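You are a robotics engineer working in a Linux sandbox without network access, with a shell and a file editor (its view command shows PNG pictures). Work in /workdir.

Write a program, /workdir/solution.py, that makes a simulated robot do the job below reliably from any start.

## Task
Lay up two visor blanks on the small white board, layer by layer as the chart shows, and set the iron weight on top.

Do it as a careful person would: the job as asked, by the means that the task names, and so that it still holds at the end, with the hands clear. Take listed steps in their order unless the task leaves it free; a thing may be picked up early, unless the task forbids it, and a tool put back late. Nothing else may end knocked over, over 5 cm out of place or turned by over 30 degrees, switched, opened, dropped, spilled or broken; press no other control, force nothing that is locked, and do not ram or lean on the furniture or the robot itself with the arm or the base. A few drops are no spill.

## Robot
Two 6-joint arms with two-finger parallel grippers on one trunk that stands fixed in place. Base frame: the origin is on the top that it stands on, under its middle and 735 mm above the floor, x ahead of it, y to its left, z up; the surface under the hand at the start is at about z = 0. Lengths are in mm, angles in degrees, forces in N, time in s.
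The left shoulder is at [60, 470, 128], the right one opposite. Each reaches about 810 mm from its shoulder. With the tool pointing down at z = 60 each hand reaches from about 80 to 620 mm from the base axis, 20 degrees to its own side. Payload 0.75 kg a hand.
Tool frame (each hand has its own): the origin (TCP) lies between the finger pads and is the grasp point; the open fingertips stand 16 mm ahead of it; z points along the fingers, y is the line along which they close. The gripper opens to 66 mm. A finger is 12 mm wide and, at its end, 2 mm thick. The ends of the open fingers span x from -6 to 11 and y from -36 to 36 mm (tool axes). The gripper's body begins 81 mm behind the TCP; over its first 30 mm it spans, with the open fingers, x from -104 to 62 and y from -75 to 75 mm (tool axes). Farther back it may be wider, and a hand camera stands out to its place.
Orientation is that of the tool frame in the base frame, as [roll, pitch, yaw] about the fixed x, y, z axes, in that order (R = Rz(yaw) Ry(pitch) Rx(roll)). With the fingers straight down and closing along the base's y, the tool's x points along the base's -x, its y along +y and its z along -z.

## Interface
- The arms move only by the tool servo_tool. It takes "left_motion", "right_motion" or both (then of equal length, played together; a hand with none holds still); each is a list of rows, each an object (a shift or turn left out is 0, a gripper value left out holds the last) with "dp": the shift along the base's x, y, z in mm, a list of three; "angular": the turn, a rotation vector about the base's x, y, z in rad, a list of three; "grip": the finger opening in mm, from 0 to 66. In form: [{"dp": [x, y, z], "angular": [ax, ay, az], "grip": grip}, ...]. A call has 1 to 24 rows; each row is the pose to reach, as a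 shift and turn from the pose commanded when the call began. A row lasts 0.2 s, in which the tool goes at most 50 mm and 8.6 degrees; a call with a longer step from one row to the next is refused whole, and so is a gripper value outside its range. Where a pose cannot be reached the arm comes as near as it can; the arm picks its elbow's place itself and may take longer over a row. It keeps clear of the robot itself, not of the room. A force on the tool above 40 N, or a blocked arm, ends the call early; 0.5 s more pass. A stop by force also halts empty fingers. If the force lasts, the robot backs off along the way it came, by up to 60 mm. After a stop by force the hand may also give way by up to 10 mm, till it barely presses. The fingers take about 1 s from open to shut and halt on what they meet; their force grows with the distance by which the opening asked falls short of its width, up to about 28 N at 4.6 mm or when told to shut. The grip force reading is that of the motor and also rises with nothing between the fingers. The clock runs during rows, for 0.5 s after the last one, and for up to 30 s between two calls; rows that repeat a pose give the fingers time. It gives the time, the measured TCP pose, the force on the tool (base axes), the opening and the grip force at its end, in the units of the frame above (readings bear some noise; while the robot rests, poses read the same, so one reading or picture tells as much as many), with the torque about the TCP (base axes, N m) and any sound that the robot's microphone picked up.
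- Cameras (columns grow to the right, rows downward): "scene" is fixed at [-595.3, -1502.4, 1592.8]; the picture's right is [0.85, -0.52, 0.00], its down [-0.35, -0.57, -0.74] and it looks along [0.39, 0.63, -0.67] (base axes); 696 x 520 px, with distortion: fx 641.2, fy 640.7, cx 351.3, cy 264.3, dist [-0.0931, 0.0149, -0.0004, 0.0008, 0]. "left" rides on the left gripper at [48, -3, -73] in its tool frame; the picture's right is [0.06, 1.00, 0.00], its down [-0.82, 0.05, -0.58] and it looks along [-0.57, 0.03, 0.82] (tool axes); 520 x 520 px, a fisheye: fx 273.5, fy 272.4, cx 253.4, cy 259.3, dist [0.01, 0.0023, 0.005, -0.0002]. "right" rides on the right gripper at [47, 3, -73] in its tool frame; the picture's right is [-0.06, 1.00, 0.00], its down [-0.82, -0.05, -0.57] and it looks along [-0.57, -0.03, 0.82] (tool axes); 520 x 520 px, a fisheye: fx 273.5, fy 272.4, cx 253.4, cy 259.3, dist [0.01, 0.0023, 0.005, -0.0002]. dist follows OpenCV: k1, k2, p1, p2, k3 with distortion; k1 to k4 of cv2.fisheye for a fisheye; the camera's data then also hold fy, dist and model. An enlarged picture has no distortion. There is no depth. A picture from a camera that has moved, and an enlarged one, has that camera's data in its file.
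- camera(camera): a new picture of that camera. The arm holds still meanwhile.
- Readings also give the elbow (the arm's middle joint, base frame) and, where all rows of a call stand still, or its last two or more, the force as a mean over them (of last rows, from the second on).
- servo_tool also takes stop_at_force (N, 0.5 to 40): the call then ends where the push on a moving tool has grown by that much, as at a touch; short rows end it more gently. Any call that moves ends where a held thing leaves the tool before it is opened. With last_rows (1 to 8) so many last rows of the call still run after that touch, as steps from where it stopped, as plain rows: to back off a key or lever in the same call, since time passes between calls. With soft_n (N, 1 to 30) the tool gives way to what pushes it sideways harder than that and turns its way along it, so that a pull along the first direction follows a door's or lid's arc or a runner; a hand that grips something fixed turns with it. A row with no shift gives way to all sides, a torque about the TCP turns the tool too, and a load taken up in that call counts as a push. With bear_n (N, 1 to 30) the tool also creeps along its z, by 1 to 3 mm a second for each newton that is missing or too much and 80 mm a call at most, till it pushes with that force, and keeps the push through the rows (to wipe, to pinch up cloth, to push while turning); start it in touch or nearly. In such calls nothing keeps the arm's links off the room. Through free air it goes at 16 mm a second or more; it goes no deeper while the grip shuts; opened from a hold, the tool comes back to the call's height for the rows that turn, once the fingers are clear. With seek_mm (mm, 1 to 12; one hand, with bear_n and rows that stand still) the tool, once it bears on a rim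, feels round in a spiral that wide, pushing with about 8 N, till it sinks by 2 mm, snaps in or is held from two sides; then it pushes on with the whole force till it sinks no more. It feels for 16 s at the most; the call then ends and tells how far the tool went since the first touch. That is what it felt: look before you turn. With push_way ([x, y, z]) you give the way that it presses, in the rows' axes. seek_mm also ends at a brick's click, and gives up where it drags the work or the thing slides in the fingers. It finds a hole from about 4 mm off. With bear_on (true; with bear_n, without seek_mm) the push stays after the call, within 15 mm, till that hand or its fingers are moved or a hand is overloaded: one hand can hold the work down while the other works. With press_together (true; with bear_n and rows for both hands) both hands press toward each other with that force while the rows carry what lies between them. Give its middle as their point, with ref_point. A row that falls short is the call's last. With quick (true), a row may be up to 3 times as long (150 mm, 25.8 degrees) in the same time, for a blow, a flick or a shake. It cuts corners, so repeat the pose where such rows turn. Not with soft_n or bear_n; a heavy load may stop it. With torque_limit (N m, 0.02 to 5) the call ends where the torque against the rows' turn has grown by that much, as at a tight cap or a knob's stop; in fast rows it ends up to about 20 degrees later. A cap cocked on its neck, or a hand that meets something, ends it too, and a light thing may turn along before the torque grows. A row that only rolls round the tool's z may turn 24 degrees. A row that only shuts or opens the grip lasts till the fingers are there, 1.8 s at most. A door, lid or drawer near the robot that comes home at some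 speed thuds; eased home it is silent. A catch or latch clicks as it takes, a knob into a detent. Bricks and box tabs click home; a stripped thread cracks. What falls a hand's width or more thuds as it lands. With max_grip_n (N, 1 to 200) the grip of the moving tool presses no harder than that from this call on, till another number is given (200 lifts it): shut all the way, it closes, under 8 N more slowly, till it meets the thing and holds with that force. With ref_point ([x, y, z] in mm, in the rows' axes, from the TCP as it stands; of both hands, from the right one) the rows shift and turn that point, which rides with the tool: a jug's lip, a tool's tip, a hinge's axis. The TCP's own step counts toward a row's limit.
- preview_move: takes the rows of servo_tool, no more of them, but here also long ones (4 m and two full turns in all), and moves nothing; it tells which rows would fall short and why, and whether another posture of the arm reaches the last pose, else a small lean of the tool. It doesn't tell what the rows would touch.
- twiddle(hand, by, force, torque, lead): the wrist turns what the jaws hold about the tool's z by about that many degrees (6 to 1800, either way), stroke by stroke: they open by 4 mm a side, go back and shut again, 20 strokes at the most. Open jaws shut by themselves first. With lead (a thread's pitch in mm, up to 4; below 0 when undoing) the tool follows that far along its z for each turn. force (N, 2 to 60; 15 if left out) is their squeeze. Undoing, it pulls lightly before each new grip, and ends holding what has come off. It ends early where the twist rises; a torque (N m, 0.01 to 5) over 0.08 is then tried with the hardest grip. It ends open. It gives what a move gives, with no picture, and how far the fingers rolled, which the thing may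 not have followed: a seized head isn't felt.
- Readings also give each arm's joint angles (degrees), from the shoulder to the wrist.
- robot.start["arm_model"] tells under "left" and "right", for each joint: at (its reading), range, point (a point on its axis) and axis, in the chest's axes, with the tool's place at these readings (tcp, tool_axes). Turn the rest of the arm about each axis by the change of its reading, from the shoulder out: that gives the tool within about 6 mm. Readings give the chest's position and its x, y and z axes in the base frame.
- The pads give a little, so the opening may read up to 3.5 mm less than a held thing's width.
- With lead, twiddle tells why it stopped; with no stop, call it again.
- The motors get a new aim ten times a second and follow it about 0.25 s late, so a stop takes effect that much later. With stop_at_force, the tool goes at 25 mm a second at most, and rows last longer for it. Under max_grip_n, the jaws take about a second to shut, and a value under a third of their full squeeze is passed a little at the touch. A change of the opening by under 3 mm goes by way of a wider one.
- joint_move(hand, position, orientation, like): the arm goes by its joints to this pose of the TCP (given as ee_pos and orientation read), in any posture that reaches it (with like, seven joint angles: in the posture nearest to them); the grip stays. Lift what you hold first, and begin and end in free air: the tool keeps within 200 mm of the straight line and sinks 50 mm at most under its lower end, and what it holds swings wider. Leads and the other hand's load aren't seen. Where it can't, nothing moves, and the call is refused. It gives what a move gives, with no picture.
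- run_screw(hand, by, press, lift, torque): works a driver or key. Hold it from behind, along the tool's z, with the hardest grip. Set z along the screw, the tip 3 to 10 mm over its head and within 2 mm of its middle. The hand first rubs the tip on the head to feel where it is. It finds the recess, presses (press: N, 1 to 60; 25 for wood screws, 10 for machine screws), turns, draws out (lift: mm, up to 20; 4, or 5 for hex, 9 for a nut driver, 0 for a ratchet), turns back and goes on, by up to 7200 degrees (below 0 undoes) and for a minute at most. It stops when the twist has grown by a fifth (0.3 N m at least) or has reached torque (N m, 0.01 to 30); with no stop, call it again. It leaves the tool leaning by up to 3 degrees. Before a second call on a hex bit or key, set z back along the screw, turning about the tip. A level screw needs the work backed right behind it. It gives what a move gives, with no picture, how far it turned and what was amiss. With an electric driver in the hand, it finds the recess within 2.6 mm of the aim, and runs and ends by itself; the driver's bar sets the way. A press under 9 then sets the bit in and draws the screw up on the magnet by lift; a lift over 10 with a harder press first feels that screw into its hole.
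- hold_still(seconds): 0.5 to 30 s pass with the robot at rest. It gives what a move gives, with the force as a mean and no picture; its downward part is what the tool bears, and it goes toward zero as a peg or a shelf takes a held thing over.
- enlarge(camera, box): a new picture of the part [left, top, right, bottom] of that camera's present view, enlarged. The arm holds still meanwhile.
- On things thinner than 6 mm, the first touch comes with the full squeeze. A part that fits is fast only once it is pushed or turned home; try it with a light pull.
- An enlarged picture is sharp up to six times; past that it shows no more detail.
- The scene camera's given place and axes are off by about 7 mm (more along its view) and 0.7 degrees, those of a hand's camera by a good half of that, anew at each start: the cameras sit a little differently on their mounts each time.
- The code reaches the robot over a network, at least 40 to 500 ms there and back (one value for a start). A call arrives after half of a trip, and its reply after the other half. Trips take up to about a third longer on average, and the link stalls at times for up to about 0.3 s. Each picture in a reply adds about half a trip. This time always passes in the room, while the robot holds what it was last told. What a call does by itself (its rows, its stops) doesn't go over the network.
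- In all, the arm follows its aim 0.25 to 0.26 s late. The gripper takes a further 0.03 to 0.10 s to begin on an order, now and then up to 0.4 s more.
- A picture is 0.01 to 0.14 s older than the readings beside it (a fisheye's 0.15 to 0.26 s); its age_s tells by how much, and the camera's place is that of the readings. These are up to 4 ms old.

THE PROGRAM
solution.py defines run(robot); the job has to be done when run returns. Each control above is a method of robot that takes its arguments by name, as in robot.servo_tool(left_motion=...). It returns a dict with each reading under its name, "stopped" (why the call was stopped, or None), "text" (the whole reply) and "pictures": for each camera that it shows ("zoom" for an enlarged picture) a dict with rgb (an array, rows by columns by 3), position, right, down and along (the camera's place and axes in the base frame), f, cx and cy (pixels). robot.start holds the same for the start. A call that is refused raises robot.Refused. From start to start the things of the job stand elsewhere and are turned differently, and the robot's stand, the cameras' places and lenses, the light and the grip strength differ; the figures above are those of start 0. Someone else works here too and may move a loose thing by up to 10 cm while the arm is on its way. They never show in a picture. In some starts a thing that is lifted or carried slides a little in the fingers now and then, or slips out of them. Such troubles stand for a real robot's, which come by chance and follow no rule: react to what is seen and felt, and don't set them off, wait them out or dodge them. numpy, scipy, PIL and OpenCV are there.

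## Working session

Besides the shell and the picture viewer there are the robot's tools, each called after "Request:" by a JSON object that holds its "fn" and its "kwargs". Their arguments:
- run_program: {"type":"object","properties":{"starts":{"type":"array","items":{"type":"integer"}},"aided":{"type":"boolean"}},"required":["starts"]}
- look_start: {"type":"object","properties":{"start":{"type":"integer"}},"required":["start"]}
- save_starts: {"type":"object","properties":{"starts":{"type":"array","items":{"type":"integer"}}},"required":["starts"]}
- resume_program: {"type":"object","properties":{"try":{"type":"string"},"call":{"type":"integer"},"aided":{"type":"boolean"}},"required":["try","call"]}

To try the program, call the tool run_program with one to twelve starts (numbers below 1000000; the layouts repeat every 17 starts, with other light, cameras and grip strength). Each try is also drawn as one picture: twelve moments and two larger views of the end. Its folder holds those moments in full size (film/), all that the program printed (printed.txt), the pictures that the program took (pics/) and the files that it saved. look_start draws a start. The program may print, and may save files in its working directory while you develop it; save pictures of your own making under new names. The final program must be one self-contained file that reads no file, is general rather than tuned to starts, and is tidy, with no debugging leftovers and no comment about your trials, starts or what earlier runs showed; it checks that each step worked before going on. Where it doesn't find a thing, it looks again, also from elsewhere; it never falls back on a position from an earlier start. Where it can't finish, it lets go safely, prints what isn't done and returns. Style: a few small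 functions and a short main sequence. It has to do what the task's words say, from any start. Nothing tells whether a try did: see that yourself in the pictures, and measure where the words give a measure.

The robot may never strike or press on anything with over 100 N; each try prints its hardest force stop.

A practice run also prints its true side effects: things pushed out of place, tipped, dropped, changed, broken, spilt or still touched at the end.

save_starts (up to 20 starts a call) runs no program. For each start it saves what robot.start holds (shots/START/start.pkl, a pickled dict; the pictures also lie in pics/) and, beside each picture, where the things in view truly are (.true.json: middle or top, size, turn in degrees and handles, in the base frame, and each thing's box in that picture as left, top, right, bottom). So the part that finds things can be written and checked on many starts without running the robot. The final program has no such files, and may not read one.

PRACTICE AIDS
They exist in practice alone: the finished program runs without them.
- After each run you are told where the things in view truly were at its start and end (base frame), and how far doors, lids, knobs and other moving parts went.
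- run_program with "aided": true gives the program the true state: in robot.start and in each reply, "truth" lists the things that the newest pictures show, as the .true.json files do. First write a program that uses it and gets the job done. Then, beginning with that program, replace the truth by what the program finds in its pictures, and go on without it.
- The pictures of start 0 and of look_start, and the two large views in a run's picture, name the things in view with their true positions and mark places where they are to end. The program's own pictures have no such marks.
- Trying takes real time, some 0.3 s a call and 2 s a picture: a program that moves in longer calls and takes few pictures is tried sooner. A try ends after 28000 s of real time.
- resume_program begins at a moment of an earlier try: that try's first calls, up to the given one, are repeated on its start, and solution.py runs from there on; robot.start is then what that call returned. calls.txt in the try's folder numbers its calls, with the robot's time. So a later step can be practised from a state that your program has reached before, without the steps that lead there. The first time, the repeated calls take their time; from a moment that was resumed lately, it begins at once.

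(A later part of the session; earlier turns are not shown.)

View /workdir/view/cov.png

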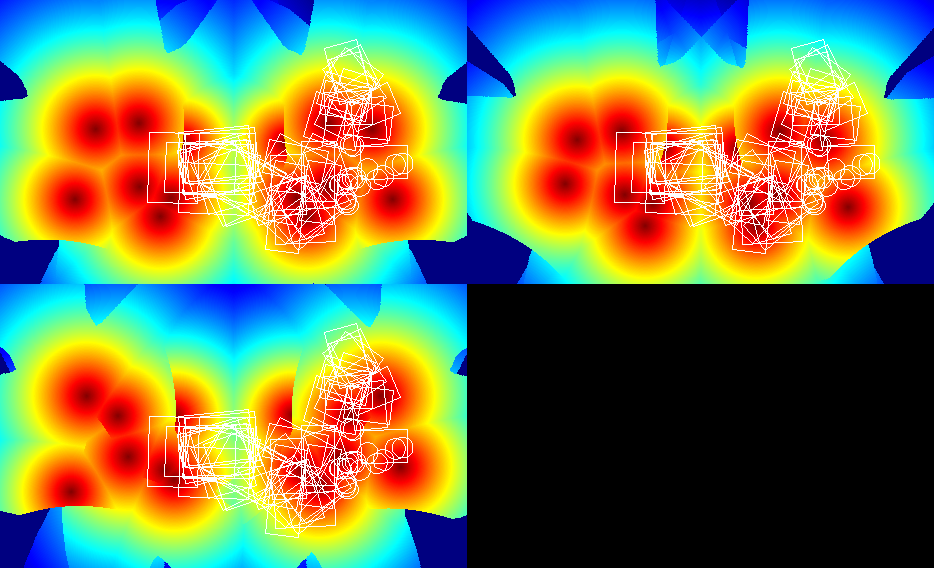

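```bash
cd /workdir; ls; wc -l src/*.py; cat src/10_geom.py src/15_things.py src/20_arm.py
```

```text
a1.py
a2.py
a3.py
a4.py
a5.py
an.py
build.py
cl.py
core.py
dev.py
dev.txt
ed.py
exp.py
exp_full.py
lib.py
mont.py
pics
runs
shots
sm.py
solution.py
src
start0
t1.py
t10.py
t11.py
t12.py
t13.py
t14.py
t15.py
t16.py
t17.py
t18.py
t19.py
t2.py
t20.py
t21.py
t22.py
t23.py
t24.py
t25.py
t3.py
t4.py
t5.py
t6.py
t7.py
t8.py
t9.py
tl.py
truecal.pkl
view
   67 src/10_geom.py
  104 src/15_things.py
  198 src/20_arm.py
  177 src/30_see.py
  134 src/40_survey.py
  141 src/50_plan.py
  208 src/60_do.py
   21 src/70_main.py
 1050 total
import contextlib
import functools
import itertools

import cv2
import numpy as np
from scipy.ndimage import map_coordinates
from scipy.optimize import least_squares
from scipy.spatial.transform import Rotation


class Trouble(Exception):
    """A step did not work out."""


# ---------------------------------------------------------------- poses (4 x 4, mm, degrees)

def shift(x=0.0, y=0.0, z=0.0):
    pose = np.eye(4)
    pose[:3, 3] = x, y, z
    return pose


def turn(axis, degrees):
    i, j = {"x": (1, 2), "y": (2, 0), "z": (0, 1)}[axis]
    c, s = np.cos(np.radians(degrees)), np.sin(np.radians(degrees))
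    pose = np.eye(4)
    pose[[i, i, j, j], [i, j, i, j]] = c, -s, s, c
    return pose


def twist(values):
    """The pose for a shift and a rotation vector, six numbers in all."""
    pose = shift(*values[:3])
    pose[:3, :3] = cv2.Rodrigues(np.radians(values[3:6]))[0]
    return pose


def apply(pose, points):
    return np.asarray(points, float) @ pose[:3, :3].T + pose[:3, 3]


def gap(start, end):
    """Shift (mm) and rotation vector (rad) from one pose to another, in base axes."""
    return end[:3, 3] - start[:3, 3], Rotation.from_matrix(end[:3, :3] @ start[:3, :3].T).as_rotvec()


def heading(vector):
    return np.degrees(np.arctan2(vector[1], vector[0]))


def wrap(angle, period=360):
    return (angle + period / 2) % period - period / 2


def downward(spin):
    """Fingers down, the hand's camera facing that heading."""
    return turn("z", spin) @ turn("y", 180)


def tipped(way, lean):
    """The turn that swings downward fingers out towards a heading."""
    return turn("z", way) @ turn("y", -lean) @ turn("z", -way)


inverse, norm = np.linalg.inv, np.linalg.norm



# ---------------------------------------------------------------- the things

class Prism:
    """An upright convex solid: its corners anticlockwise, and the heights it spans."""

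    def __init__(self, corners, low, high):
        self.corners, self.low, self.high = np.array(corners, float), low, high
        self.sides = np.roll(self.corners, -1, 0) - self.corners
        outward = np.c_[self.sides[:, 1], -self.sides[:, 0]] / norm(self.sides, axis=1)[:, None]
        self.normals = np.vstack([np.c_[outward, np.zeros(len(outward))], [0, 0, 1], [0, 0, -1]])
        self.limits = np.r_[np.sum(outward * self.corners, 1), high, -low]

    def distance(self, points):
        """How far points are from the solid at least, taking it to reach down to the table."""
        return (points @ self.normals[:-1].T - self.limits[:-1]).max(-1)

    def covers(self, eye, points):
        """Whether the line from the eye through each point meets the solid."""
        slope = (points - eye) @ self.normals.T + 1e-12
        reach = (self.limits - self.normals @ eye) / slope
        return np.where(slope < 0, reach, 0).max(1) < np.where(slope > 0, reach, np.inf).min(1)

    def rim(self, places):
        """Points on the top rim, counted in sides from the first corner, and their outward directions."""
        side = places.astype(int)
        flat = self.corners[side] + self.sides[side] * (places - side)[:, None]
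        return np.c_[flat, np.full(len(flat), self.high)], self.normals[side]


def block(length, width, low, high, x=0.0, y=0.0):
    return Prism(np.array([[1, -1], [1, 1], [-1, 1], [-1, -1]]) * [length / 2, width / 2] + [x, y], low, high)


def disc(diameter, low, high):
    angles = np.radians(np.arange(0, 360, 15))
    return Prism(np.c_[np.cos(angles), np.sin(angles)] * diameter / 2, low, high)


# the colour cue that shows each kind of thing, the cue's usual step at its edge, and its shape
KINDS = {
    "white board": ("white", 0.45, [block(210, 150, 0, 16)]),
    "sheath": ("tan", 0.45, [block(140, 100, 1, 1.5)]),
    "fibre pad": ("tan", 0.4, [block(92, 60, 5, 9), block(66, 36, 5, 15)]),
    "blue plate": ("blue", 0.5, [block(180, 100, 0, 3), block(6, 50, 0, 22, 90), block(6, 50, 0, 22, -90)]),
    "red plate": ("red", 0.5, [block(140, 100, 0, 8), block(12, 80, 8, 25, 58), block(12, 80, 8, 25, -58)]),
    "iron weight": ("iron", 0.3, [disc(62, 0, 20), disc(26, 20, 46)]),
    "chart": ("white", 0.45, [block(420, 32, -1, 0, y=16), block(420, 297, -5, 0, y=148.5)]),
    "batten": (None, 0, [block(180, 11, 0, 8, y=25)]),
    "post": (None, 0, [disc(100, 0, 600)]),
    "arm base": (None, 0, [disc(205, 0, 47), disc(120, 0, 160)]),
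    "unseen": (None, 0, [block(2000, 2000, 0, 130), block(500, 2000, 0, 270, x=750)]),
    "wall": (None, 0, [block(3000, 500, 0, 1000, y=250)]),
}


class Thing:
    """A thing in the room; its pose is that of the middle of its underside, x along its length."""

    def __init__(self, kind, pose):
        self.kind, self.pose, self.laid = kind, pose, False
        self.step, self.parts = KINDS[kind][1:]
        self.roughness = 3.0 if kind == "fibre pad" else 1.5

    @property
    def cue(self):
        """On a sheath, a pad differs from its ground only by being darker."""
        return "brown" if self.kind == "fibre pad" and self.place[2] > 12 else KINDS[self.kind][0]

    @property
    def place(self):
        return self.pose[:3, 3]

    @property
    def yaw(self):
        return heading(self.pose[:, 0])

    @property
    def frame(self):
        """Its pose without any slope."""
        return shift(*self.place) @ turn("z", self.yaw)

    def put(self, x, y, yaw):
        """The same thing elsewhere, at the same height and slope."""
        return Thing(self.kind, shift(x, y) @ turn("z", yaw - self.yaw) @ shift(*-self.place[:2]) @ self.pose)

    def distance(self, points):
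        own = apply(inverse(self.pose), points)
        return np.min([part.distance(own) for part in self.parts], 0)

    def outline(self, eye):
        """Points on its outline as seen from the eye, and their outward directions, in its own axes."""
        eye, found = apply(inverse(self.pose), eye), []
        for part in self.parts:
            counts = np.ceil(norm(part.sides, axis=1) / 9)
            points, ways = part.rim(np.concatenate([side + np.arange(0.5, n) / n for side, n in enumerate(counts)]))
            facing = np.sum((eye - points) * ways, 1) > 0
            points[facing, 2] = part.low
            keep = ~np.any([other.covers(eye, points + ways) for other in self.parts], 0)
            if self.kind == "white board":      # a side face may look like the top or like the table
                keep &= ~facing
            found.append(np.c_[points, ways][keep])
        return np.hsplit(np.vstack(found), 2)


# ---------------------------------------------------------------- the arms

JOINTS = [0, 1, 3, 4, 5, 6]                     # the six real ones among the seven readings
LOWEST = np.array([-120, -90, 12, -160, 14, -165])
HIGHEST = np.array([120, 64, 168, 160, 120, 165])
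UPPER_ARM, FOREARM, WRIST = np.array([60.0, 0.0, 300.0]), 300.0, 199.7
PARKED = np.array([0.0, -30.0, 100.0, 0.0, 100.0, 0.0])
PLAY = np.array([0.25, 1.0, 0.45, 0.3, 0.25, 0.25])   # how far friction lets each joint trail its aim
OPEN, EMPTY = 66.0, 0.7                         # finger openings: the widest, and one with nothing between
BERTH = {"chart": 12, "arm base": 25, "fibre pad": -8}    # more room for what must not be met, less for what gives way
# balls (x, y, z, radius in tool axes) that enclose the hand, and one shut finger
HAND = np.array([[0, y, -96, 23] for y in (-52, -26, 0, 26, 52)]
                + [[48, 0, -78, 24], [-45, 0, -100, 28], [-80, 0, -95, 28], [0, 0, -145, 42], [0, 0, -200, 42]], float)
DIGIT = np.array([[8, 2, 16, 0], [-2, 2, 16, 0], [10, 5, 4, 0], [-6, 5, 4, 0], [12, 9, -3, 0], [-8, 9, -3, 0],
                  [16, 16, -22, 0], [-14, 16, -22, 0], [-3, 20, -55, 22]], float)


class Arm:
    """One arm. Its poses and joint angles are the true ones: readings plus calibrated offsets."""

    def __init__(self, robot, side, room):
        self.robot, self.side, self.room, self.sign = robot, side, room, 1 if side == "right" else -1
        self.shoulder = np.add(robot.start["arm_model"][side]["point"][1], robot.start["chest position"])
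        self.offset, self.other = np.zeros(6), None
        self.note(robot.start)
        self.mount = inverse(self.pose) @ camera_pose(robot.start["pictures"][side])
        self.aim = self.reading.copy()          # what the motors were last told
        self.trail = np.zeros(6)                # how far the joints are thought to trail that aim
        self.load = np.zeros((0, 4))            # balls that stand for a held thing, in tool axes
        self.failed = []                        # grips that have gone wrong

    def wake(self):
        """Make the place where the arm stands its aim."""
        start, side = self.robot.start, self.side
        self.note(self.robot.joint_move(hand=side, position=start[side + "_ee_pos"], orientation=start[side + "_orientation"],
                                        like=start[side + "_joint angles"]))

    def note(self, reply):
        self.reading = np.array(reply[self.side + "_joint angles"])[JOINTS]
        self.width = reply[self.side + "_grip_width"]

    @property
    def q(self):
        return self.reading + self.offset

    @property
    def pose(self):
        return self.tool(self.q)

    def elbow(self, q):
        return shift(*self.shoulder) @ turn("z", self.sign * q[0]) @ turn("y", q[1]) @ shift(*UPPER_ARM) @ turn("y", q[2])

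    def tool(self, q):
        wrist = turn("z", self.sign * q[3]) @ turn("y", q[4]) @ turn("z", self.sign * q[5])
        return self.elbow(q) @ shift(z=FOREARM) @ wrist @ shift(z=WRIST)

    def joints(self, pose, spare=0):
        """Joint angles for a tool pose, or None where it is out of reach."""
        to_wrist = apply(pose, [0, 0, -WRIST]) - self.shoulder
        far, upper = norm(to_wrist), norm(UPPER_ARM)
        if not 120 < far < upper + FOREARM - 10 + 2 * spare:
            return None
        kink = np.arctan2(UPPER_ARM[0], UPPER_ARM[2])
        bend = np.arccos((far ** 2 - upper ** 2 - FOREARM ** 2) / (2 * upper * FOREARM)) + kink
        dip = np.arccos(to_wrist[2] / far) - np.arccos((far ** 2 + upper ** 2 - FOREARM ** 2) / (2 * upper * far)) - kink
        q = [self.sign * heading(to_wrist), np.degrees(dip), np.degrees(bend)]
        rest = self.elbow(q)[:3, :3].T @ pose[:3, :3]
        q = np.r_[q, self.sign * heading(rest[:, 2]), np.degrees(np.arccos(np.clip(rest[2, 2], -1, 1))),
                  self.sign * heading([-rest[2, 0], rest[2, 1]])]
        return q if np.all((LOWEST - spare < q) & (q < HIGHEST + spare)) else None

    def balls(self, q, width, working=False):
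        """Middles and radii of balls round the forearm, the hand and its load; fingers at work may come close."""
        digit = DIGIT + [0, width / 2, 0, -5 * working]
        hand = np.vstack([HAND, digit, digit * [1, -1, 1, 1], self.load[:0 if working else None]])
        forearm = apply(self.elbow(q), np.outer(np.linspace(0, FOREARM, 7), [0, 0, 1]))
        return np.vstack([apply(self.tool(q), hand[:, :3]), forearm]), np.r_[hand[:, 3], 80, np.full(6, 42)]

    def clearance(self, postures, width, working=False):
        """How near each ball comes to the table, the things and the other arm in these postures."""
        middles, radii = (np.array(part) for part in zip(*(self.balls(q, width, working) for q in postures)))
        others, sizes = self.other.balls(self.other.q, self.other.width)
        gaps = [middles[..., 2], (norm(middles[..., None, :] - others, axis=-1) - sizes - 20).min(-1)]
        gaps += [thing.distance(middles) - BERTH.get(thing.kind, 0) for thing in self.room]
        return (np.min(gaps, 0) - radii).min(0)

    def rate(self, poses, width, working=False):
        """The cost of taking these poses in turn: near a joint's end or an obstacle it is high."""
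        postures = [self.joints(pose) for pose in poses]
        if any(q is None for q in postures) or np.abs(np.diff(postures, axis=0)).max(initial=0) > 50:
            return np.inf
        spare = np.minimum(postures - LOWEST, HIGHEST - postures).min(0)
        room = self.clearance(postures, width, working)
        if room.min() < 0:
            return np.inf
        return np.sum((15 - spare).clip(0)) + np.sum((20 - room).clip(0) ** 2) / 25 + 20 * max(4 - room.min(), 0)

    def play(self, aims, grip=None, **options):
        """Send motor aims as rows."""
        for first in range(0, len(aims), 24):
            batch, start = aims[first:first + 24], self.tool(self.aim)
            rows = [dict(zip(("dp", "angular"), (part.tolist() for part in gap(start, self.tool(q))))) for q in batch]
            if grip is not None:
                for row, width in zip(rows, np.broadcast_to(grip, len(aims))[first:]):
                    row["grip"] = float(width)
            try:
                reply = self.robot.servo_tool(**{self.side + "_motion": rows}, **options)
            except self.robot.Refused as refusal:
                raise Trouble(str(refusal)) from refusal
            self.note(reply)
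            for aim in batch:
                self.aim, self.trail = aim, np.clip(self.trail + aim - self.aim, -PLAY, PLAY)
            if reply["stopped"] or "out of reach" in reply["text"]:
                self.aim, self.trail = self.reading.copy(), np.zeros(6)
                raise Trouble(reply["stopped"] or "the %s arm fell short" % self.side)
            if len(self.load) and self.width < EMPTY:
                raise Trouble("the %s hand holds nothing" % self.side)

    def follow(self, postures, grip=None):
        """Pass through these postures, with the aim leading each joint by its friction."""
        aims, aim, trail = [], self.aim, self.trail
        for step in np.diff([self.q, *postures], axis=0):
            lead = np.clip(trail + PLAY * step / 0.2, -PLAY, PLAY)
            aim, trail = aim + step + lead - trail, lead
            aims.append(aim)
        self.play(aims, grip)

    def glide(self, poses, pace=10.0, grip=None):
        """Move the tool along straight lines through these poses, pace mm a row."""
        postures = []
        for start, end in zip([self.pose, *poses], poses):
            move, spin = gap(start, end)
            count = int(max(norm(move), 5.5 * np.degrees(norm(spin))) / pace) + 1
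            for part in np.linspace(0, 1, count + 1)[1:]:
                pose = twist([0, 0, 0, *np.degrees(spin) * part]) @ start
                pose[:3, 3] = start[:3, 3] + part * move
                postures.append(self.joints(pose, 3))
        if any(q is None for q in postures):
            raise Trouble("the %s arm cannot reach there" % self.side)
        self.follow(postures, None if grip is None else np.linspace(self.width, grip, len(postures) + 1)[1:].clip(0, OPEN))

    def reach(self, pose, pace=4.0, grip=None):
        """Glide to a pose, and correct what is left of the way."""
        for _ in range(5):
            self.glide([pose], pace, grip)
            move, spin = gap(self.pose, pose)
            if norm(move) < 1.3 and np.degrees(norm(spin)) < 1.3:
                break
            grip = None

    def grip(self, width, force=200):
        self.play([self.aim] * 7, width, max_grip_n=force)

    def steps(self, start, end, pace):
        """Postures from one to another by the joints, easing in and out, about pace mm apart."""
        poses = [self.tool(q) for q in np.linspace(start, end, 7)]
        moves = [gap(a, b) for a, b in zip(poses, poses[1:])]
        length = 6 * max(max(norm(move), 5.5 * np.degrees(norm(spin))) for move, spin in moves)
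        part = np.linspace(0, 1, int(1.25 * max(length, 3 * np.abs(end - start).max()) / pace) + 3)[1:]
        return start + np.outer(0.5 * part + 0.5 * (3 - 2 * part) * part ** 2, end - start)

    def travel(self, goal, pace=40.0, grip=None):
        """Go through free air to a posture, by a detour where the direct way is not clear."""
        if goal is None:
            raise Trouble("the %s arm cannot reach there" % self.side)
        width, dice = max(self.width, grip or 0), np.random.default_rng(0)
        at_ends = self.clearance([self.q, goal], width)
        for spread in np.linspace(0, 1, 400):
            share = 0.5 + min(4 * spread, 1) * dice.uniform(-0.5, 0.5, 6)
            via = np.clip(self.q + share * (goal - self.q) + spread * dice.normal([0, -20, -10, 0, 20, 0], [20, 25, 25, 0, 10, 0]), LOWEST, HIGHEST)
            way = np.vstack([np.linspace(self.q, via, 12), np.linspace(via, goal, 12)])
            if np.all(self.clearance(way, width) > np.minimum(30 - 18 * spread ** 2, at_ends - 3)):
                break
        else:
            raise Trouble("the %s arm finds no clear way" % self.side)
        stops = [self.aim] + ([via - self.offset] if spread else []) + [goal - self.offset]
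        self.play(np.vstack([self.steps(a, b, pace) for a, b in zip(stops, stops[1:])]), grip)

    def park(self):
        if np.abs(self.q - PARKED).max() > 8:
            self.travel(PARKED)

    def look(self):
        return View(self, self.robot.camera(camera=self.side)["pictures"][self.side])

    def look_at(self, target, distance, spin=0, lean=0, way=0):
        """Take a picture of a point, from as near to the wished side and turn as the arm can get, if at all."""
        out, choices = heading(target - self.shoulder), []
        for more, swing, farther in itertools.product((0, -12, 12, 25, 40), (0, 45, -45, 90, -90), (0, 60, -50)):
            pose = shift(*target) @ tipped(out, more) @ tipped(out + way, lean) @ downward(out + spin + swing)
            pose = pose @ shift(0.1 * distance, 0, -distance - farther) @ shift(*-self.mount[:3, 3])
            choices.append((self.rate([pose], OPEN) + abs(more) + abs(swing) / 2 + abs(farther) / 2, pose))
        cost, pose = min(choices, key=lambda choice: choice[0])
        with contextlib.suppress(Trouble):
            self.travel(self.joints(pose) if cost < np.inf else None, grip=OPEN)
            return self.look()
```

```bash
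cd /workdir; cat src/30_see.py src/40_survey.py
```

```text
# ---------------------------------------------------------------- seeing

# one open finger as the hand camera sees it: its back, the two corners of its tip, its gripping face
FINGER = np.array([[16.1, 49.4, -22.0], [8.4, 33.1, 16.0], [-1.9, 33.1, 16.0], [-22.1, 38.3, -45.0]])
# colour cues, from the logarithms of red, green and blue
CUES = {"white": lambda *rgb: np.min(rgb, 0), "iron": lambda *rgb: np.maximum(-np.max(rgb, 0) - 0.4 * np.ptp(rgb, axis=0), -0.15),
        "tan": lambda r, g, b: g - b, "brown": lambda r, g, b: np.minimum(g - b, 0.4 - r).clip(0, 0.45),
        "blue": lambda r, g, b: b - r, "red": lambda r, g, b: r - 2 * g + b}


def camera_pose(picture):
    pose = shift(*picture["position"])
    pose[:3, :3] = Rotation.from_matrix(np.c_[picture["right"], picture["down"], picture["along"]]).as_matrix()
    return pose


class View:
    """A hand camera's picture with the joint readings that belong to it."""

    def __init__(self, arm, picture):
        self.arm, self.lens, self.reading, self.width = arm, picture, arm.reading.copy(), arm.width
        self.colours, self.cues = np.log(cv2.GaussianBlur(picture["rgb"].astype(np.float32), (0, 0), 0.8) + 4), {}

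    @property
    def tool(self):
        return self.arm.tool(self.reading + self.arm.offset)

    @property
    def pose(self):
        return self.tool @ self.arm.mount

    def project(self, points, camera=None):
        x, y, z = apply(inverse(self.pose if camera is None else camera), points).T
        radial = np.hypot(x, y) + 1e-9
        angle = np.arctan2(radial, z)
        scale = angle * np.polyval([*self.lens["dist"][3::-1], 1], np.minimum(angle, 1.5) ** 2) / radial
        return np.stack([self.lens["f"] * scale * x + self.lens["cx"], self.lens["fy"] * scale * y + self.lens["cy"]], -1)

    def across(self, points, along, outward, camera=None):
        """Where points on an edge show, and the unit direction there that crosses the edge outward."""
        pixels = self.project(points, camera)
        normal = (self.project(points + along, camera) - pixels) @ [[0, -1], [1, 0]]
        normal *= np.sign(np.sum((self.project(points + outward, camera) - pixels) * normal, 1))[:, None]
        return pixels, normal / (norm(normal, axis=1)[:, None] + 1e-12)

    def misfit(self, points, pixels, normal, camera=None):
        return np.sum((self.project(points, camera) - pixels) * normal, 1)

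    def hidden(self):
        """Where the fingers, the hand or the rim of the lens are in the way."""
        lens = self.lens
        rim, fingers = np.ones(lens["rgb"].shape[:2], np.uint8), np.zeros(lens["rgb"].shape[:2], np.uint8)
        cv2.circle(rim, (int(lens["cx"]), int(lens["cy"])), int(1.06 * lens["f"]), 0, -1)
        rim[int(lens["cy"] + 0.6 * lens["f"]):] = 1
        for side in (1, -1):
            shape = (FINGER - [0, (OPEN - self.width) / 2, 0]) * [1, side, 1]
            edge = self.project(np.vstack([np.linspace(a, b, 6) for a, b in zip(shape, shape[1:])]), self.arm.mount)
            beyond = lens["cx"] + 400 * side
            cv2.fillPoly(fingers, [np.vstack([[beyond, edge[0, 1]], edge, [edge[-1, 0], 600], [beyond, 600]]).astype(np.int32)], 1)
        return rim | cv2.dilate(fingers, np.ones((11, 11), np.uint8))

    def cue(self, name):
        """A colour cue, counted from the grey of the table, NaN where it is hidden."""
        if name not in self.cues:
            colours = np.where(self.hidden()[..., None], np.nan, self.colours)
            sample = colours[::8, ::8].reshape(-1, 3)
            sample = sample[np.isfinite(sample[:, 0])]
            grey = np.argsort(np.ptp(sample, axis=1))[:len(sample) // 3]
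            self.cues[name] = CUES[name](*(colours - np.median(sample[grey], 0)).transpose(2, 0, 1)).astype(np.float32)
        return self.cues[name]


def from_above(views, cue, x, y, height):
    """A cue on a level grid, blended from the pictures; the near and steep ones count most."""
    total = weights = 0
    points = np.stack([x, y, np.full(x.shape, height)], -1)
    for view in views:
        pixels = view.project(points.reshape(-1, 3)).astype(np.float32).reshape(*x.shape, 2)
        values = cv2.remap(view.cue(cue), pixels, None, cv2.INTER_LINEAR, borderValue=np.nan)
        ray = view.pose[:3, 3] - points
        weight = np.isfinite(values) * ray[..., 2].clip(0) ** 6 / norm(ray, axis=-1) ** 8
        total, weights = total + weight * np.nan_to_num(values), weights + weight
    return total / np.where(weights > 0, weights, np.nan)


def search(views, like, reach, yaws=range(0, 180, 5), cell=4.0, blur=8):
    """Places within reach of a thing where the pictures show its outline, the best first."""
    body = like.parts[0]
    points, ways = body.rim(np.arange(0.5, 28) / 28 * len(body.corners))
    probes = np.vstack([points - blur * ways, points + blur * ways, points[7:14] * [1, 0, 1]]) - [0, 0, (body.high - body.low) / 2]
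    border, cells = int(norm(probes, axis=1).max() / cell) + 2, 2 * int(reach / cell) + 1
    axis = (np.arange(cells + 2 * border) - (cells // 2 + border)) * cell
    x, y = np.meshgrid(like.place[0] + axis, like.place[1] + axis, indexing="ij")
    level = functools.cache(lambda k: from_above(views, like.cue, x, y, k * cell).astype(np.float32))
    scores = []
    for yaw in yaws:
        spots = np.round(apply(like.put(0, 0, yaw).pose, probes) / cell).astype(int) + [border, border, 0]
        inner, outer, middle = np.split(np.array([level(k)[i:i + cells, j:j + cells] for i, j, k in spots]), [28, 56])
        sides = np.nan_to_num(np.clip((inner - outer) / like.step, -1, 1), nan=0.35).reshape(4, -1, cells, cells).mean(1)
        if like.kind == "chart":                # only a strip along its foot is sought
            sides = sides[[0, 2, 3]]
        if like.cue in ("iron", "blue", "red"):     # one side may be lost in shadow or glare
            sides = np.sort(sides, 0)[1:]
        if like.kind == "sheath":               # two pads in a row have its outline, but a gap between them
            sides[0] = np.fmin(sides[0], 1.6 - (np.fmax.reduce(middle) - np.fmin.reduce(middle)) / like.step)
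        scores.append((sides.mean(0) + sides.min(0)) / 2)
    best, found = cv2.blur(np.max(scores, 0), (3, 3)), []
    while best.max() > 0.5:
        i, j = np.unravel_index(best.argmax(), best.shape)
        found.append(like.put(x[i + border, 0], y[0, j + border], yaws[np.argmax([score[i, j] for score in scores])]))
        found[-1].score = best.max()
        cv2.circle(best, (int(j), int(i)), int(0.8 * np.ptp(body.corners, axis=0).min() / cell), 0, -1)
    return found


def edges(image, pixels, across, span, least):
    """From each pixel, look across the outline for the place where the image steps down."""
    offsets = np.arange(-span - 2, span + 2.1, 0.5)
    line = pixels[:, None] + offsets[:, None] * across[:, None]
    values = map_coordinates(image, [line[..., 1], line[..., 0]], order=1, cval=np.nan)
    steps = np.nan_to_num(values[:, :-4] - values[:, 4:])
    best = np.argmax(steps * (1 - 0.4 * (offsets[2:-2] / span) ** 2), 1).clip(1, steps.shape[1] - 2)
    before, peak, after = (steps[np.arange(len(pixels)), best + d] for d in (-1, 0, 1))
    fine = np.clip((before - after) / np.minimum(before - 2 * peak + after, -1e-6), -2, 2) / 4
    clear = np.isfinite(values[:, len(offsets) // 2])
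    return pixels + (offsets[best + 2] + fine)[:, None] * across, clear, clear & (peak > least)


def match(view, thing, span):
    """Pair points of a thing's outline with edges in the picture; also tells how many points were in plain sight."""
    camera = view.pose
    points, ways = thing.outline(camera[:3, 3])
    places, outward = apply(thing.pose, points), ways @ thing.pose[:3, :3].T
    pixels, normal = view.across(places, np.cross(thing.pose[:3, 2], outward), outward)
    scale = np.clip(300 / norm(places - camera[:3, 3], axis=1), 1, 4)[:, None]      # near edges look coarser
    pixels, clear, good = edges(view.cue(thing.cue), pixels, normal * scale, span, 0.25 * thing.step)
    if view.width < 5:                          # a held sheet hides what is near the fingers
        clear &= norm(places - view.tool[:3, 3], axis=1) > 60
    return tuple(part[good & clear] for part in (points, pixels, normal / scale)), clear.sum()


def trace(views, thing, slack=0.0):
    """Fit a thing's outline to the pictures' edges; slack is how far its slope may be off, in degrees.

    Returns the fitted thing, the share of the outline that fits, and the sightings (view, matched edges)."""
    fitted, change, spread = thing, np.zeros(6), np.array([20, 20, 3 * slack, slack, slack, 10]) + 0.01
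    for span in (14, 8, 4, 3):
        matched = [match(view, fitted, span) for view in views]
        seen = [(view, matches) for view, (matches, _) in zip(views, matched)]
        fit = least_squares(lambda c: np.r_[misfits(thing.pose @ twist(c), seen), c / spread],
                            change, loss="cauchy", f_scale=max(span / 4, 0.8), x_scale=spread, xtol=1e-4)
        fitted, change = Thing(thing.kind, thing.pose @ twist(fit.x)), fit.x
    return fitted, np.sum(np.abs(fit.fun[:-6]) < thing.roughness) / max(sum(count for _, count in matched), 10), seen


def misfits(pose, seen):
    return np.concatenate([view.misfit(apply(pose, points), *rest) for view, (points, *rest) in seen] + [[]])


def fit_mount(arm, views):
    """Find where the camera really sits on the hand, from the open fingers in the mean of many pictures."""
    image, view = -np.log(np.mean([np.exp(view.colours.max(2)) for view in views], 0)), views[0]
    ends = [(shape[i], shape[i + 1], side) for side in (1, -1) for shape in [FINGER * [1, side, 1]] for i in range(3)]
    points = np.vstack([np.linspace(a, b, 14)[2:-2] for a, b, _ in ends])
    along = np.repeat([(b - a) / norm(b - a) for a, b, _ in ends], 10, axis=0)
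    outward = 0.05 * (points - np.repeat([[5, 43 * side, -5] for _, _, side in ends], 10, axis=0))
    change = np.zeros(3)
    for span in (40, 25, 12, 5, 3):
        pixels, normal = view.across(points, along, outward, shift(*change) @ arm.mount)
        pixels, _, good = edges(image, pixels, normal, span, 0.1)
        fit = least_squares(lambda c: np.r_[view.misfit(points, pixels, normal, shift(*c) @ arm.mount)[good], c / 5],
                            change, loss="cauchy", f_scale=max(span / 5, 0.8))
        change = fit.x
    arm.mount = shift(*change) @ arm.mount
    return view, (points[good], pixels[good], normal[good])


# ---------------------------------------------------------------- the survey

NEEDED = {"white board": 1, "sheath": 4, "fibre pad": 4, "blue plate": 1, "red plate": 1, "iron weight": 1, "chart": 1}
CRISP = ("white board", "sheath", "blue plate", "red plate")    # their edges are sharp enough to calibrate on
# where the left hand looks (the right one at the mirror image): x, y, z, distance, spin, lean
SIGHTS = [(400, 250, 0, 390, 30, 0), (400, 430, 0, 390, -30, 0), (190, 470, 0, 370, 10, 0), (170, 250, 0, 390, 60, 0), (70, 200, 0, 380, 60, 0),
          (230, 70, 0, 400, -30, 15), (250, -60, 0, 420, 20, 30), (560, 60, 100, 400, 0, 60), (410, 0, 0, 360, 40, 25)]


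def on_table(thing, room):
    """Whether a thing's place is clear of the robot and the walls."""
    return thing.place[0] > 30 and all(fixed.distance(thing.place) > 15 for fixed in room if fixed.kind in ("wall", "post", "arm base"))


def candidates(views, kind, middle, reach):
    """Whatever looks like this kind of thing in the pictures, the likeliest first."""
    if kind == "chart":
        feet = search(views, Thing(kind, shift(*middle)), reach, range(-120, -59, 2), 5.0, 14)
        return [Thing(kind, foot.pose @ shift(y=-5) @ turn("x", 63)) for foot in feet if foot.place[0] > 300]
    like = Thing(kind, shift(*middle, 5 * (kind == "sheath")))
    return [thing for thing in search(views, like, reach, [0] if kind == "iron weight" else range(0, 180, 5))
            if on_table(thing, views[0].arm.room)]


def likeliest(views, kinds):
    return [thing for kind in kinds for thing in candidates(views, kind, (350, 0), 620)[:NEEDED[kind]]]


def steep(view, thing):
    return norm(thing.place - view.pose[:3, 3]) < 1.6 * view.pose[2, 3]


def gather(views):
    """The crisp things that the pictures show one by one, each with its sightings (view, matched edges)."""
    seen = {}
    for view, kind in itertools.product(views, CRISP):
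        for rough in candidates([view], kind, apply(view.pose, [0, -170, 250])[:2], 300):
            same = [thing for thing in seen if thing.kind == kind and norm(thing.place - rough.place) < 65]
            if same:
                rough = rough.put(*rough.place[:2], same[0].yaw + wrap(rough.yaw - same[0].yaw, 180))
            _, share, sighting = trace([view], rough, 8 if kind == "sheath" else 4)
            if share > 0.65 and steep(view, rough):
                seen.setdefault(same[0] if same else rough, []).extend(sighting)
    return seen


def sightings(views, thing):
    traced = [trace([view], thing, 3 if thing.kind == "sheath" else 0.7) for view in views if steep(view, thing)]
    return [sighting[0] for _, share, sighting in traced if share > 0.65]


def adjust(arms, seen, fingers):
    """Fit the joint offsets, the camera mounts and the things' poses to all sightings; returns the share that fits."""
    starts = [(arm.offset, arm.mount) for arm in arms], [thing.pose for thing in seen]
    spread = np.concatenate([[1.2, 1.2, 1.2, 4, 1.2, 4, 4, 4, 4, 0.3, 0.3, 0.3]] * len(arms)
                            + [[99, 99, 5, 9, 9, 99] if thing.kind == "sheath" else [99, 99, 0, 0, 0, 99] for thing in seen])

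    def misfit(free):
        values = np.zeros(len(spread))
        values[spread > 0] = free
        values = iter(values.reshape(-1, 6))
        for arm, (offset, mount) in zip(arms, starts[0]):
            arm.offset, arm.mount = offset + next(values), mount @ twist(next(values))
        for thing, pose in zip(seen, starts[1]):
            thing.pose = pose @ twist(next(values))
        return np.concatenate([misfits(thing.pose, seen[thing]) for thing in seen]
                              + [view.misfit(*matches, view.arm.mount) for view, matches in fingers] + [free / spread[spread > 0]])

    free = np.zeros(np.sum(spread > 0))
    for loss, scale in (("soft_l1", 4), ("cauchy", 1)):
        free = least_squares(misfit, free, loss=loss, f_scale=scale, ftol=1e-3).x
    return np.mean(np.abs(misfit(free)) < 2)


def photograph(arms, sights):
    """Let one arm after the other look at its sights, and park it."""
    views = []
    for arm in arms:
        arm.other.park()
        views += [arm.look_at(np.array(sight[:3], float), *sight[3:]) for sight in sights(arm)]
    arms[-1].park()
    return [view for view in views if view]


def overview(arm, dx=0, dy=0):
    return [(x + dx, -arm.sign * (y + dy), z, far, arm.sign * spin, lean) for x, y, z, far, spin, lean in SIGHTS]


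def close_sights(arm, things):
    """Near views, from different sides, of the things that this arm can calibrate itself on."""
    sights = []
    for thing in things:
        if thing.kind == "white board":
            sights += [(*thing.place, 250, arm.sign * spin, lean, arm.sign * way) for spin, lean, way in ((70, 30, 70), (-70, 30, -70), (0, 0, 0))]
        elif thing.place[1] * arm.sign < 0:
            sights.append((*thing.place, 200, 80 * (-1) ** len(sights), 25, 130 * (-1) ** (len(sights) // 2)))
    return sights


def survey(arms, room):
    """Find all things, and learn from them how far the joints and cameras are off their readings."""
    for dx, dy in ((0, 0), (-30, -50), (50, 30)):
        room[:] = [fixed for fixed in room if fixed.cue is None] + [Thing("unseen", shift())]
        views = photograph(arms, lambda arm: overview(arm, dx, dy))
        room.pop()
        fingers = [fit_mount(arm, [view for view in views if view.arm is arm]) for arm in arms]
        adjust(arms, gather(views), fingers)
        things = likeliest(views, NEEDED)
        if len(things) < sum(NEEDED.values()):
            continue
        room += things
        room[0].pose[1, 3] = max(room[0].place[1], max(thing.place[1] for thing in things) + 220)
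        crisp = [thing for thing in things if thing.kind in CRISP]
        views += photograph(arms[::-1], lambda arm: close_sights(arm, crisp))
        seen = {thing: sightings(views, thing) for thing in crisp}
        if adjust(arms, seen, fingers) > 0.85 and all(seen.values()):
            others = likeliest(views, [kind for kind in NEEDED if kind not in CRISP])
            room[-len(things):] = crisp + others
            if len(crisp + others) == len(things):
                room += [Thing("batten", pick_frames(thing)[0]) for thing in crisp if thing.kind == "sheath"]
                return
    raise Trouble("not all things were found")


def set_up(robot):
    """The two arms, and the room that they know of before they have looked."""
    room = []
    arms = [Arm(robot, side, room) for side in ("left", "right")]
    arms[0].other, arms[1].other = arms[::-1]
    room += [Thing("wall", shift(y=arms[0].shoulder[1] + 115)), Thing("wall", shift(x=740) @ turn("z", -90)), Thing("post", shift())]
    room += [Thing("arm base", shift(*arm.shoulder[:2])) for arm in arms]
    return arms, room
```

```bash
cd /workdir; cat src/50_plan.py
```

```text
# ---------------------------------------------------------------- planning

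DROOP = 8                                       # how far a sheet hangs below the line of the fingers
SPRING = 2                                      # how far it springs back towards them when it is let go
PINCH = 22                                      # the opening with which they go round its edge
# where a sheet is pinched: cost, x, y, skew; it turns in the fingers unless they point roughly at its middle
PINCHES = [(0, 0, 41, 0), (8, 62, 42, 55), (10, 62, 42, 45), (14, 0, 43, 15), (14, 62, 42, 65), (18, 20, 41, 0), (18, 20, 43, 15),
           (25, 62, 42, 35)]
# where the other things are gripped: x and z of the fingertips, the way in which the hand may lean, the opening
HANDLES = {"fibre pad": (0, 1, 0, OPEN), "blue plate": (90, 6, 90, 30), "red plate": (58, 11, 90, 36), "iron weight": (0, 24, 0, 56)}


class Grip:
    """A way to hold a thing: the fingertips' place on it, the way they lean, and the hand's spin, in its frame."""

    def __init__(self, cost, tip, way, spin, leans, width):
        self.cost, self.tip, self.way, self.spin, self.leans, self.width = cost, tip, way, spin, leans, width

    def pose(self, frame, lean, ahead=0.0, up=0.0, opened=0.0):
        """The tool pose; with the fingers opened, it is the lower one that is at the place."""
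        attitude = tipped(self.way, lean) @ downward(self.spin)
        lower = shift(-3, np.sign(attitude[2, 1]) * opened / 2, -16)
        return frame @ shift(*self.tip) @ shift(*turn("z", self.way)[:2, 0] * ahead, up) @ attitude @ lower


@functools.cache
def grips(kind):
    """All ways to hold this kind of thing, the handiest first."""
    if kind == "sheath":                        # by its raised edge, on the +y side of its frame, or by a corner of that edge
        found = [Grip(cost, (-x * end, y, 2), skew * end - 90, skew * end + flip, (45, 38, 52), PINCH)
                 for cost, x, y, skew in PINCHES for end in (1, -1)[:1 + (cost > 0)] for flip in (0, 180)]
    else:
        x, z, way, width = HANDLES[kind]
        found = [Grip(abs(lean) / 2, (x, 0, z + abs(lean) / 10), way, way + flip, (lean, lean / 2)[:1 + (kind == "fibre pad")], width)
                 for lean in (0, 10, -10, 20, -20, 30, -30, 40, -40) for flip in (0, 180)]
    return sorted(found, key=lambda grip: grip.cost)


def lid(grip, lean):
    """Steps (ahead, up) that raise a sheet like a lid about its free edge, and then into the air."""
    free = np.max((KINDS["sheath"][2][0].corners - grip.tip[:2]) @ turn("z", grip.way)[:2, 0])
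    hang = np.radians(DROOP + 90 - lean)
    return [(free * (1 - np.cos(angle)), free * np.sin(angle) + extra)
            for angle, extra in ((16 / free, 0), (0.6 * hang, 0), (hang, 0), (hang, 45))]


def pick_path(kind, grip, frame, lean):
    """The poses for taking a thing: above it, close to it, round it, and up."""
    if kind == "sheath":
        steps = [(-17, 55, OPEN), (-17, 14, OPEN), (-17, 0, PINCH), (0, 0, PINCH), (1.5, 5, PINCH), (2, 11, PINCH)] + lid(grip, lean)[1:]
        return [grip.pose(frame, lean, *step) for step in steps]
    return [grip.pose(frame, lean, up=up) for up in (80, 28, 0, 80)]


def place_path(kind, grip, frame, lean):
    """The poses for laying it down: from above to its place, and away."""
    if kind == "sheath":
        steps = lid(grip, lean)[::-1] + [(1, 14, 16), (-24, 6, 16), (-34, 70, 16)]
        return [grip.pose(frame, lean, ahead + SPRING, *rest) for ahead, *rest in steps]
    return [grip.pose(frame, lean, up=up) for up in (60, 15, 0, 80)]


def pick_frames(thing):
    if thing.kind == "sheath":
        return [shift(z=-thing.place[2]) @ thing.frame @ turn("z", 0 if thing.pose[2, 1] > 0 else 180)]
    return alike(thing.kind, thing.pose)


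def alike(kind, frame):
    """The frames in which a thing lies just the same."""
    return [frame @ turn("z", angle) for angle in range(0, 360, 30 if kind == "iron weight" else 180)]


def best_end(arm, path, kind, grip, frames):
    """The cheapest frame and lean for one end of a move, with their cost."""
    choices = [(arm.rate(path(kind, grip, frame, lean), grip.width, True) + abs(lean - grip.leans[0]) / 2, frame, lean)
               for frame in frames for lean in grip.leans]
    return min(choices, key=lambda choice: choice[0])


def plan(arms, things, goal):
    """The cheapest way to bring one of these things to the goal: arm, thing, grip, and frame and lean to pick it."""
    lowest, best = np.inf, None
    for grip, thing, arm in itertools.product(grips(things[0].kind), things, arms):
        cost = grip.cost + 10 * arm.failed.count(grip)
        if cost < lowest:
            with set_aside(thing, arm.room):
                more, frame, lean = best_end(arm, pick_path, thing.kind, grip, pick_frames(thing))
                if cost + more < lowest:
                    cost += more + best_end(arm, place_path, thing.kind, grip, alike(thing.kind, goal))[0]
                    if cost < lowest:
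                        lowest, best = cost, (arm, thing, grip, frame, lean)
    plan.cost = lowest
    return best


@contextlib.contextmanager
def set_aside(thing, room):
    """For a while the thing does not count as an obstacle."""
    room.remove(thing)
    try:
        yield
    finally:
        room.append(thing)


# the chart, from the bottom up: kind, place along the board, turn on it, and the height above it at which to let go
LAYERS = [("sheath", 0, 0, 0), ("fibre pad", -33, 90, 8), ("fibre pad", 33, 90, 8), ("sheath", 0, 0, 16), ("blue plate", 0, 0, 18),
          ("sheath", 0, 0, 22), ("fibre pad", -33, 90, 30), ("fibre pad", 33, 90, 30), ("sheath", 0, 0, 38), ("red plate", 0, 0, 38),
          ("iron weight", 0, 0, 40)]


def goal_of(board, layer):
    _, along, angle, height = layer
    return board.frame @ shift(along, 0, board.parts[0].high + height) @ turn("z", angle)


def free_places(things, room):
    """Pairs of a sheet and a place on its batten from which another one has been taken."""
    return [(sheet, batten.pose) for sheet in things for batten in room
            if (sheet.kind, batten.kind) == ("sheath", "batten") and abs(apply(inverse(sheet.frame), batten.place)[1]) < 25
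            and all(norm(other.place - batten.place) > 100 for other in room if other.kind == "sheath")]


def plan_push(arms, sheet, goal):
    """How to push a sheet along the axis on which it is farthest from its goal: arm, sheet, poses, opening and the sheet's way."""
    side = 90 * round(heading(-apply(inverse(goal), sheet.place)) / 90)
    frame, half = goal @ turn("z", side), 50 if side % 180 else 70
    short = -apply(inverse(frame), sheet.place)[0]
    steps = ((-short - 14, 70), (-short - 14, 15), (-short - 14, 0), (0, 0), (-10, 3), (-10, 70))
    lowest, best = np.inf, None
    with set_aside(sheet, arms[0].room):
        for arm, spin, lean, width in itertools.product(arms, (0, 180), (0, 15, -15, 30), (28, OPEN)):
            path = [Grip(0, (-half - 6, 0, 0), 0, spin, (), width).pose(frame, lean, *step) for step in steps]
            cost = arm.rate([shift(z=12) @ pose for pose in path], width, True) + abs(lean) + width / 4
            if cost < lowest:
                lowest, best = cost, (arm, sheet, path, width, frame[:3, 0] * short)
    plan_push.cost = lowest
    return best
```

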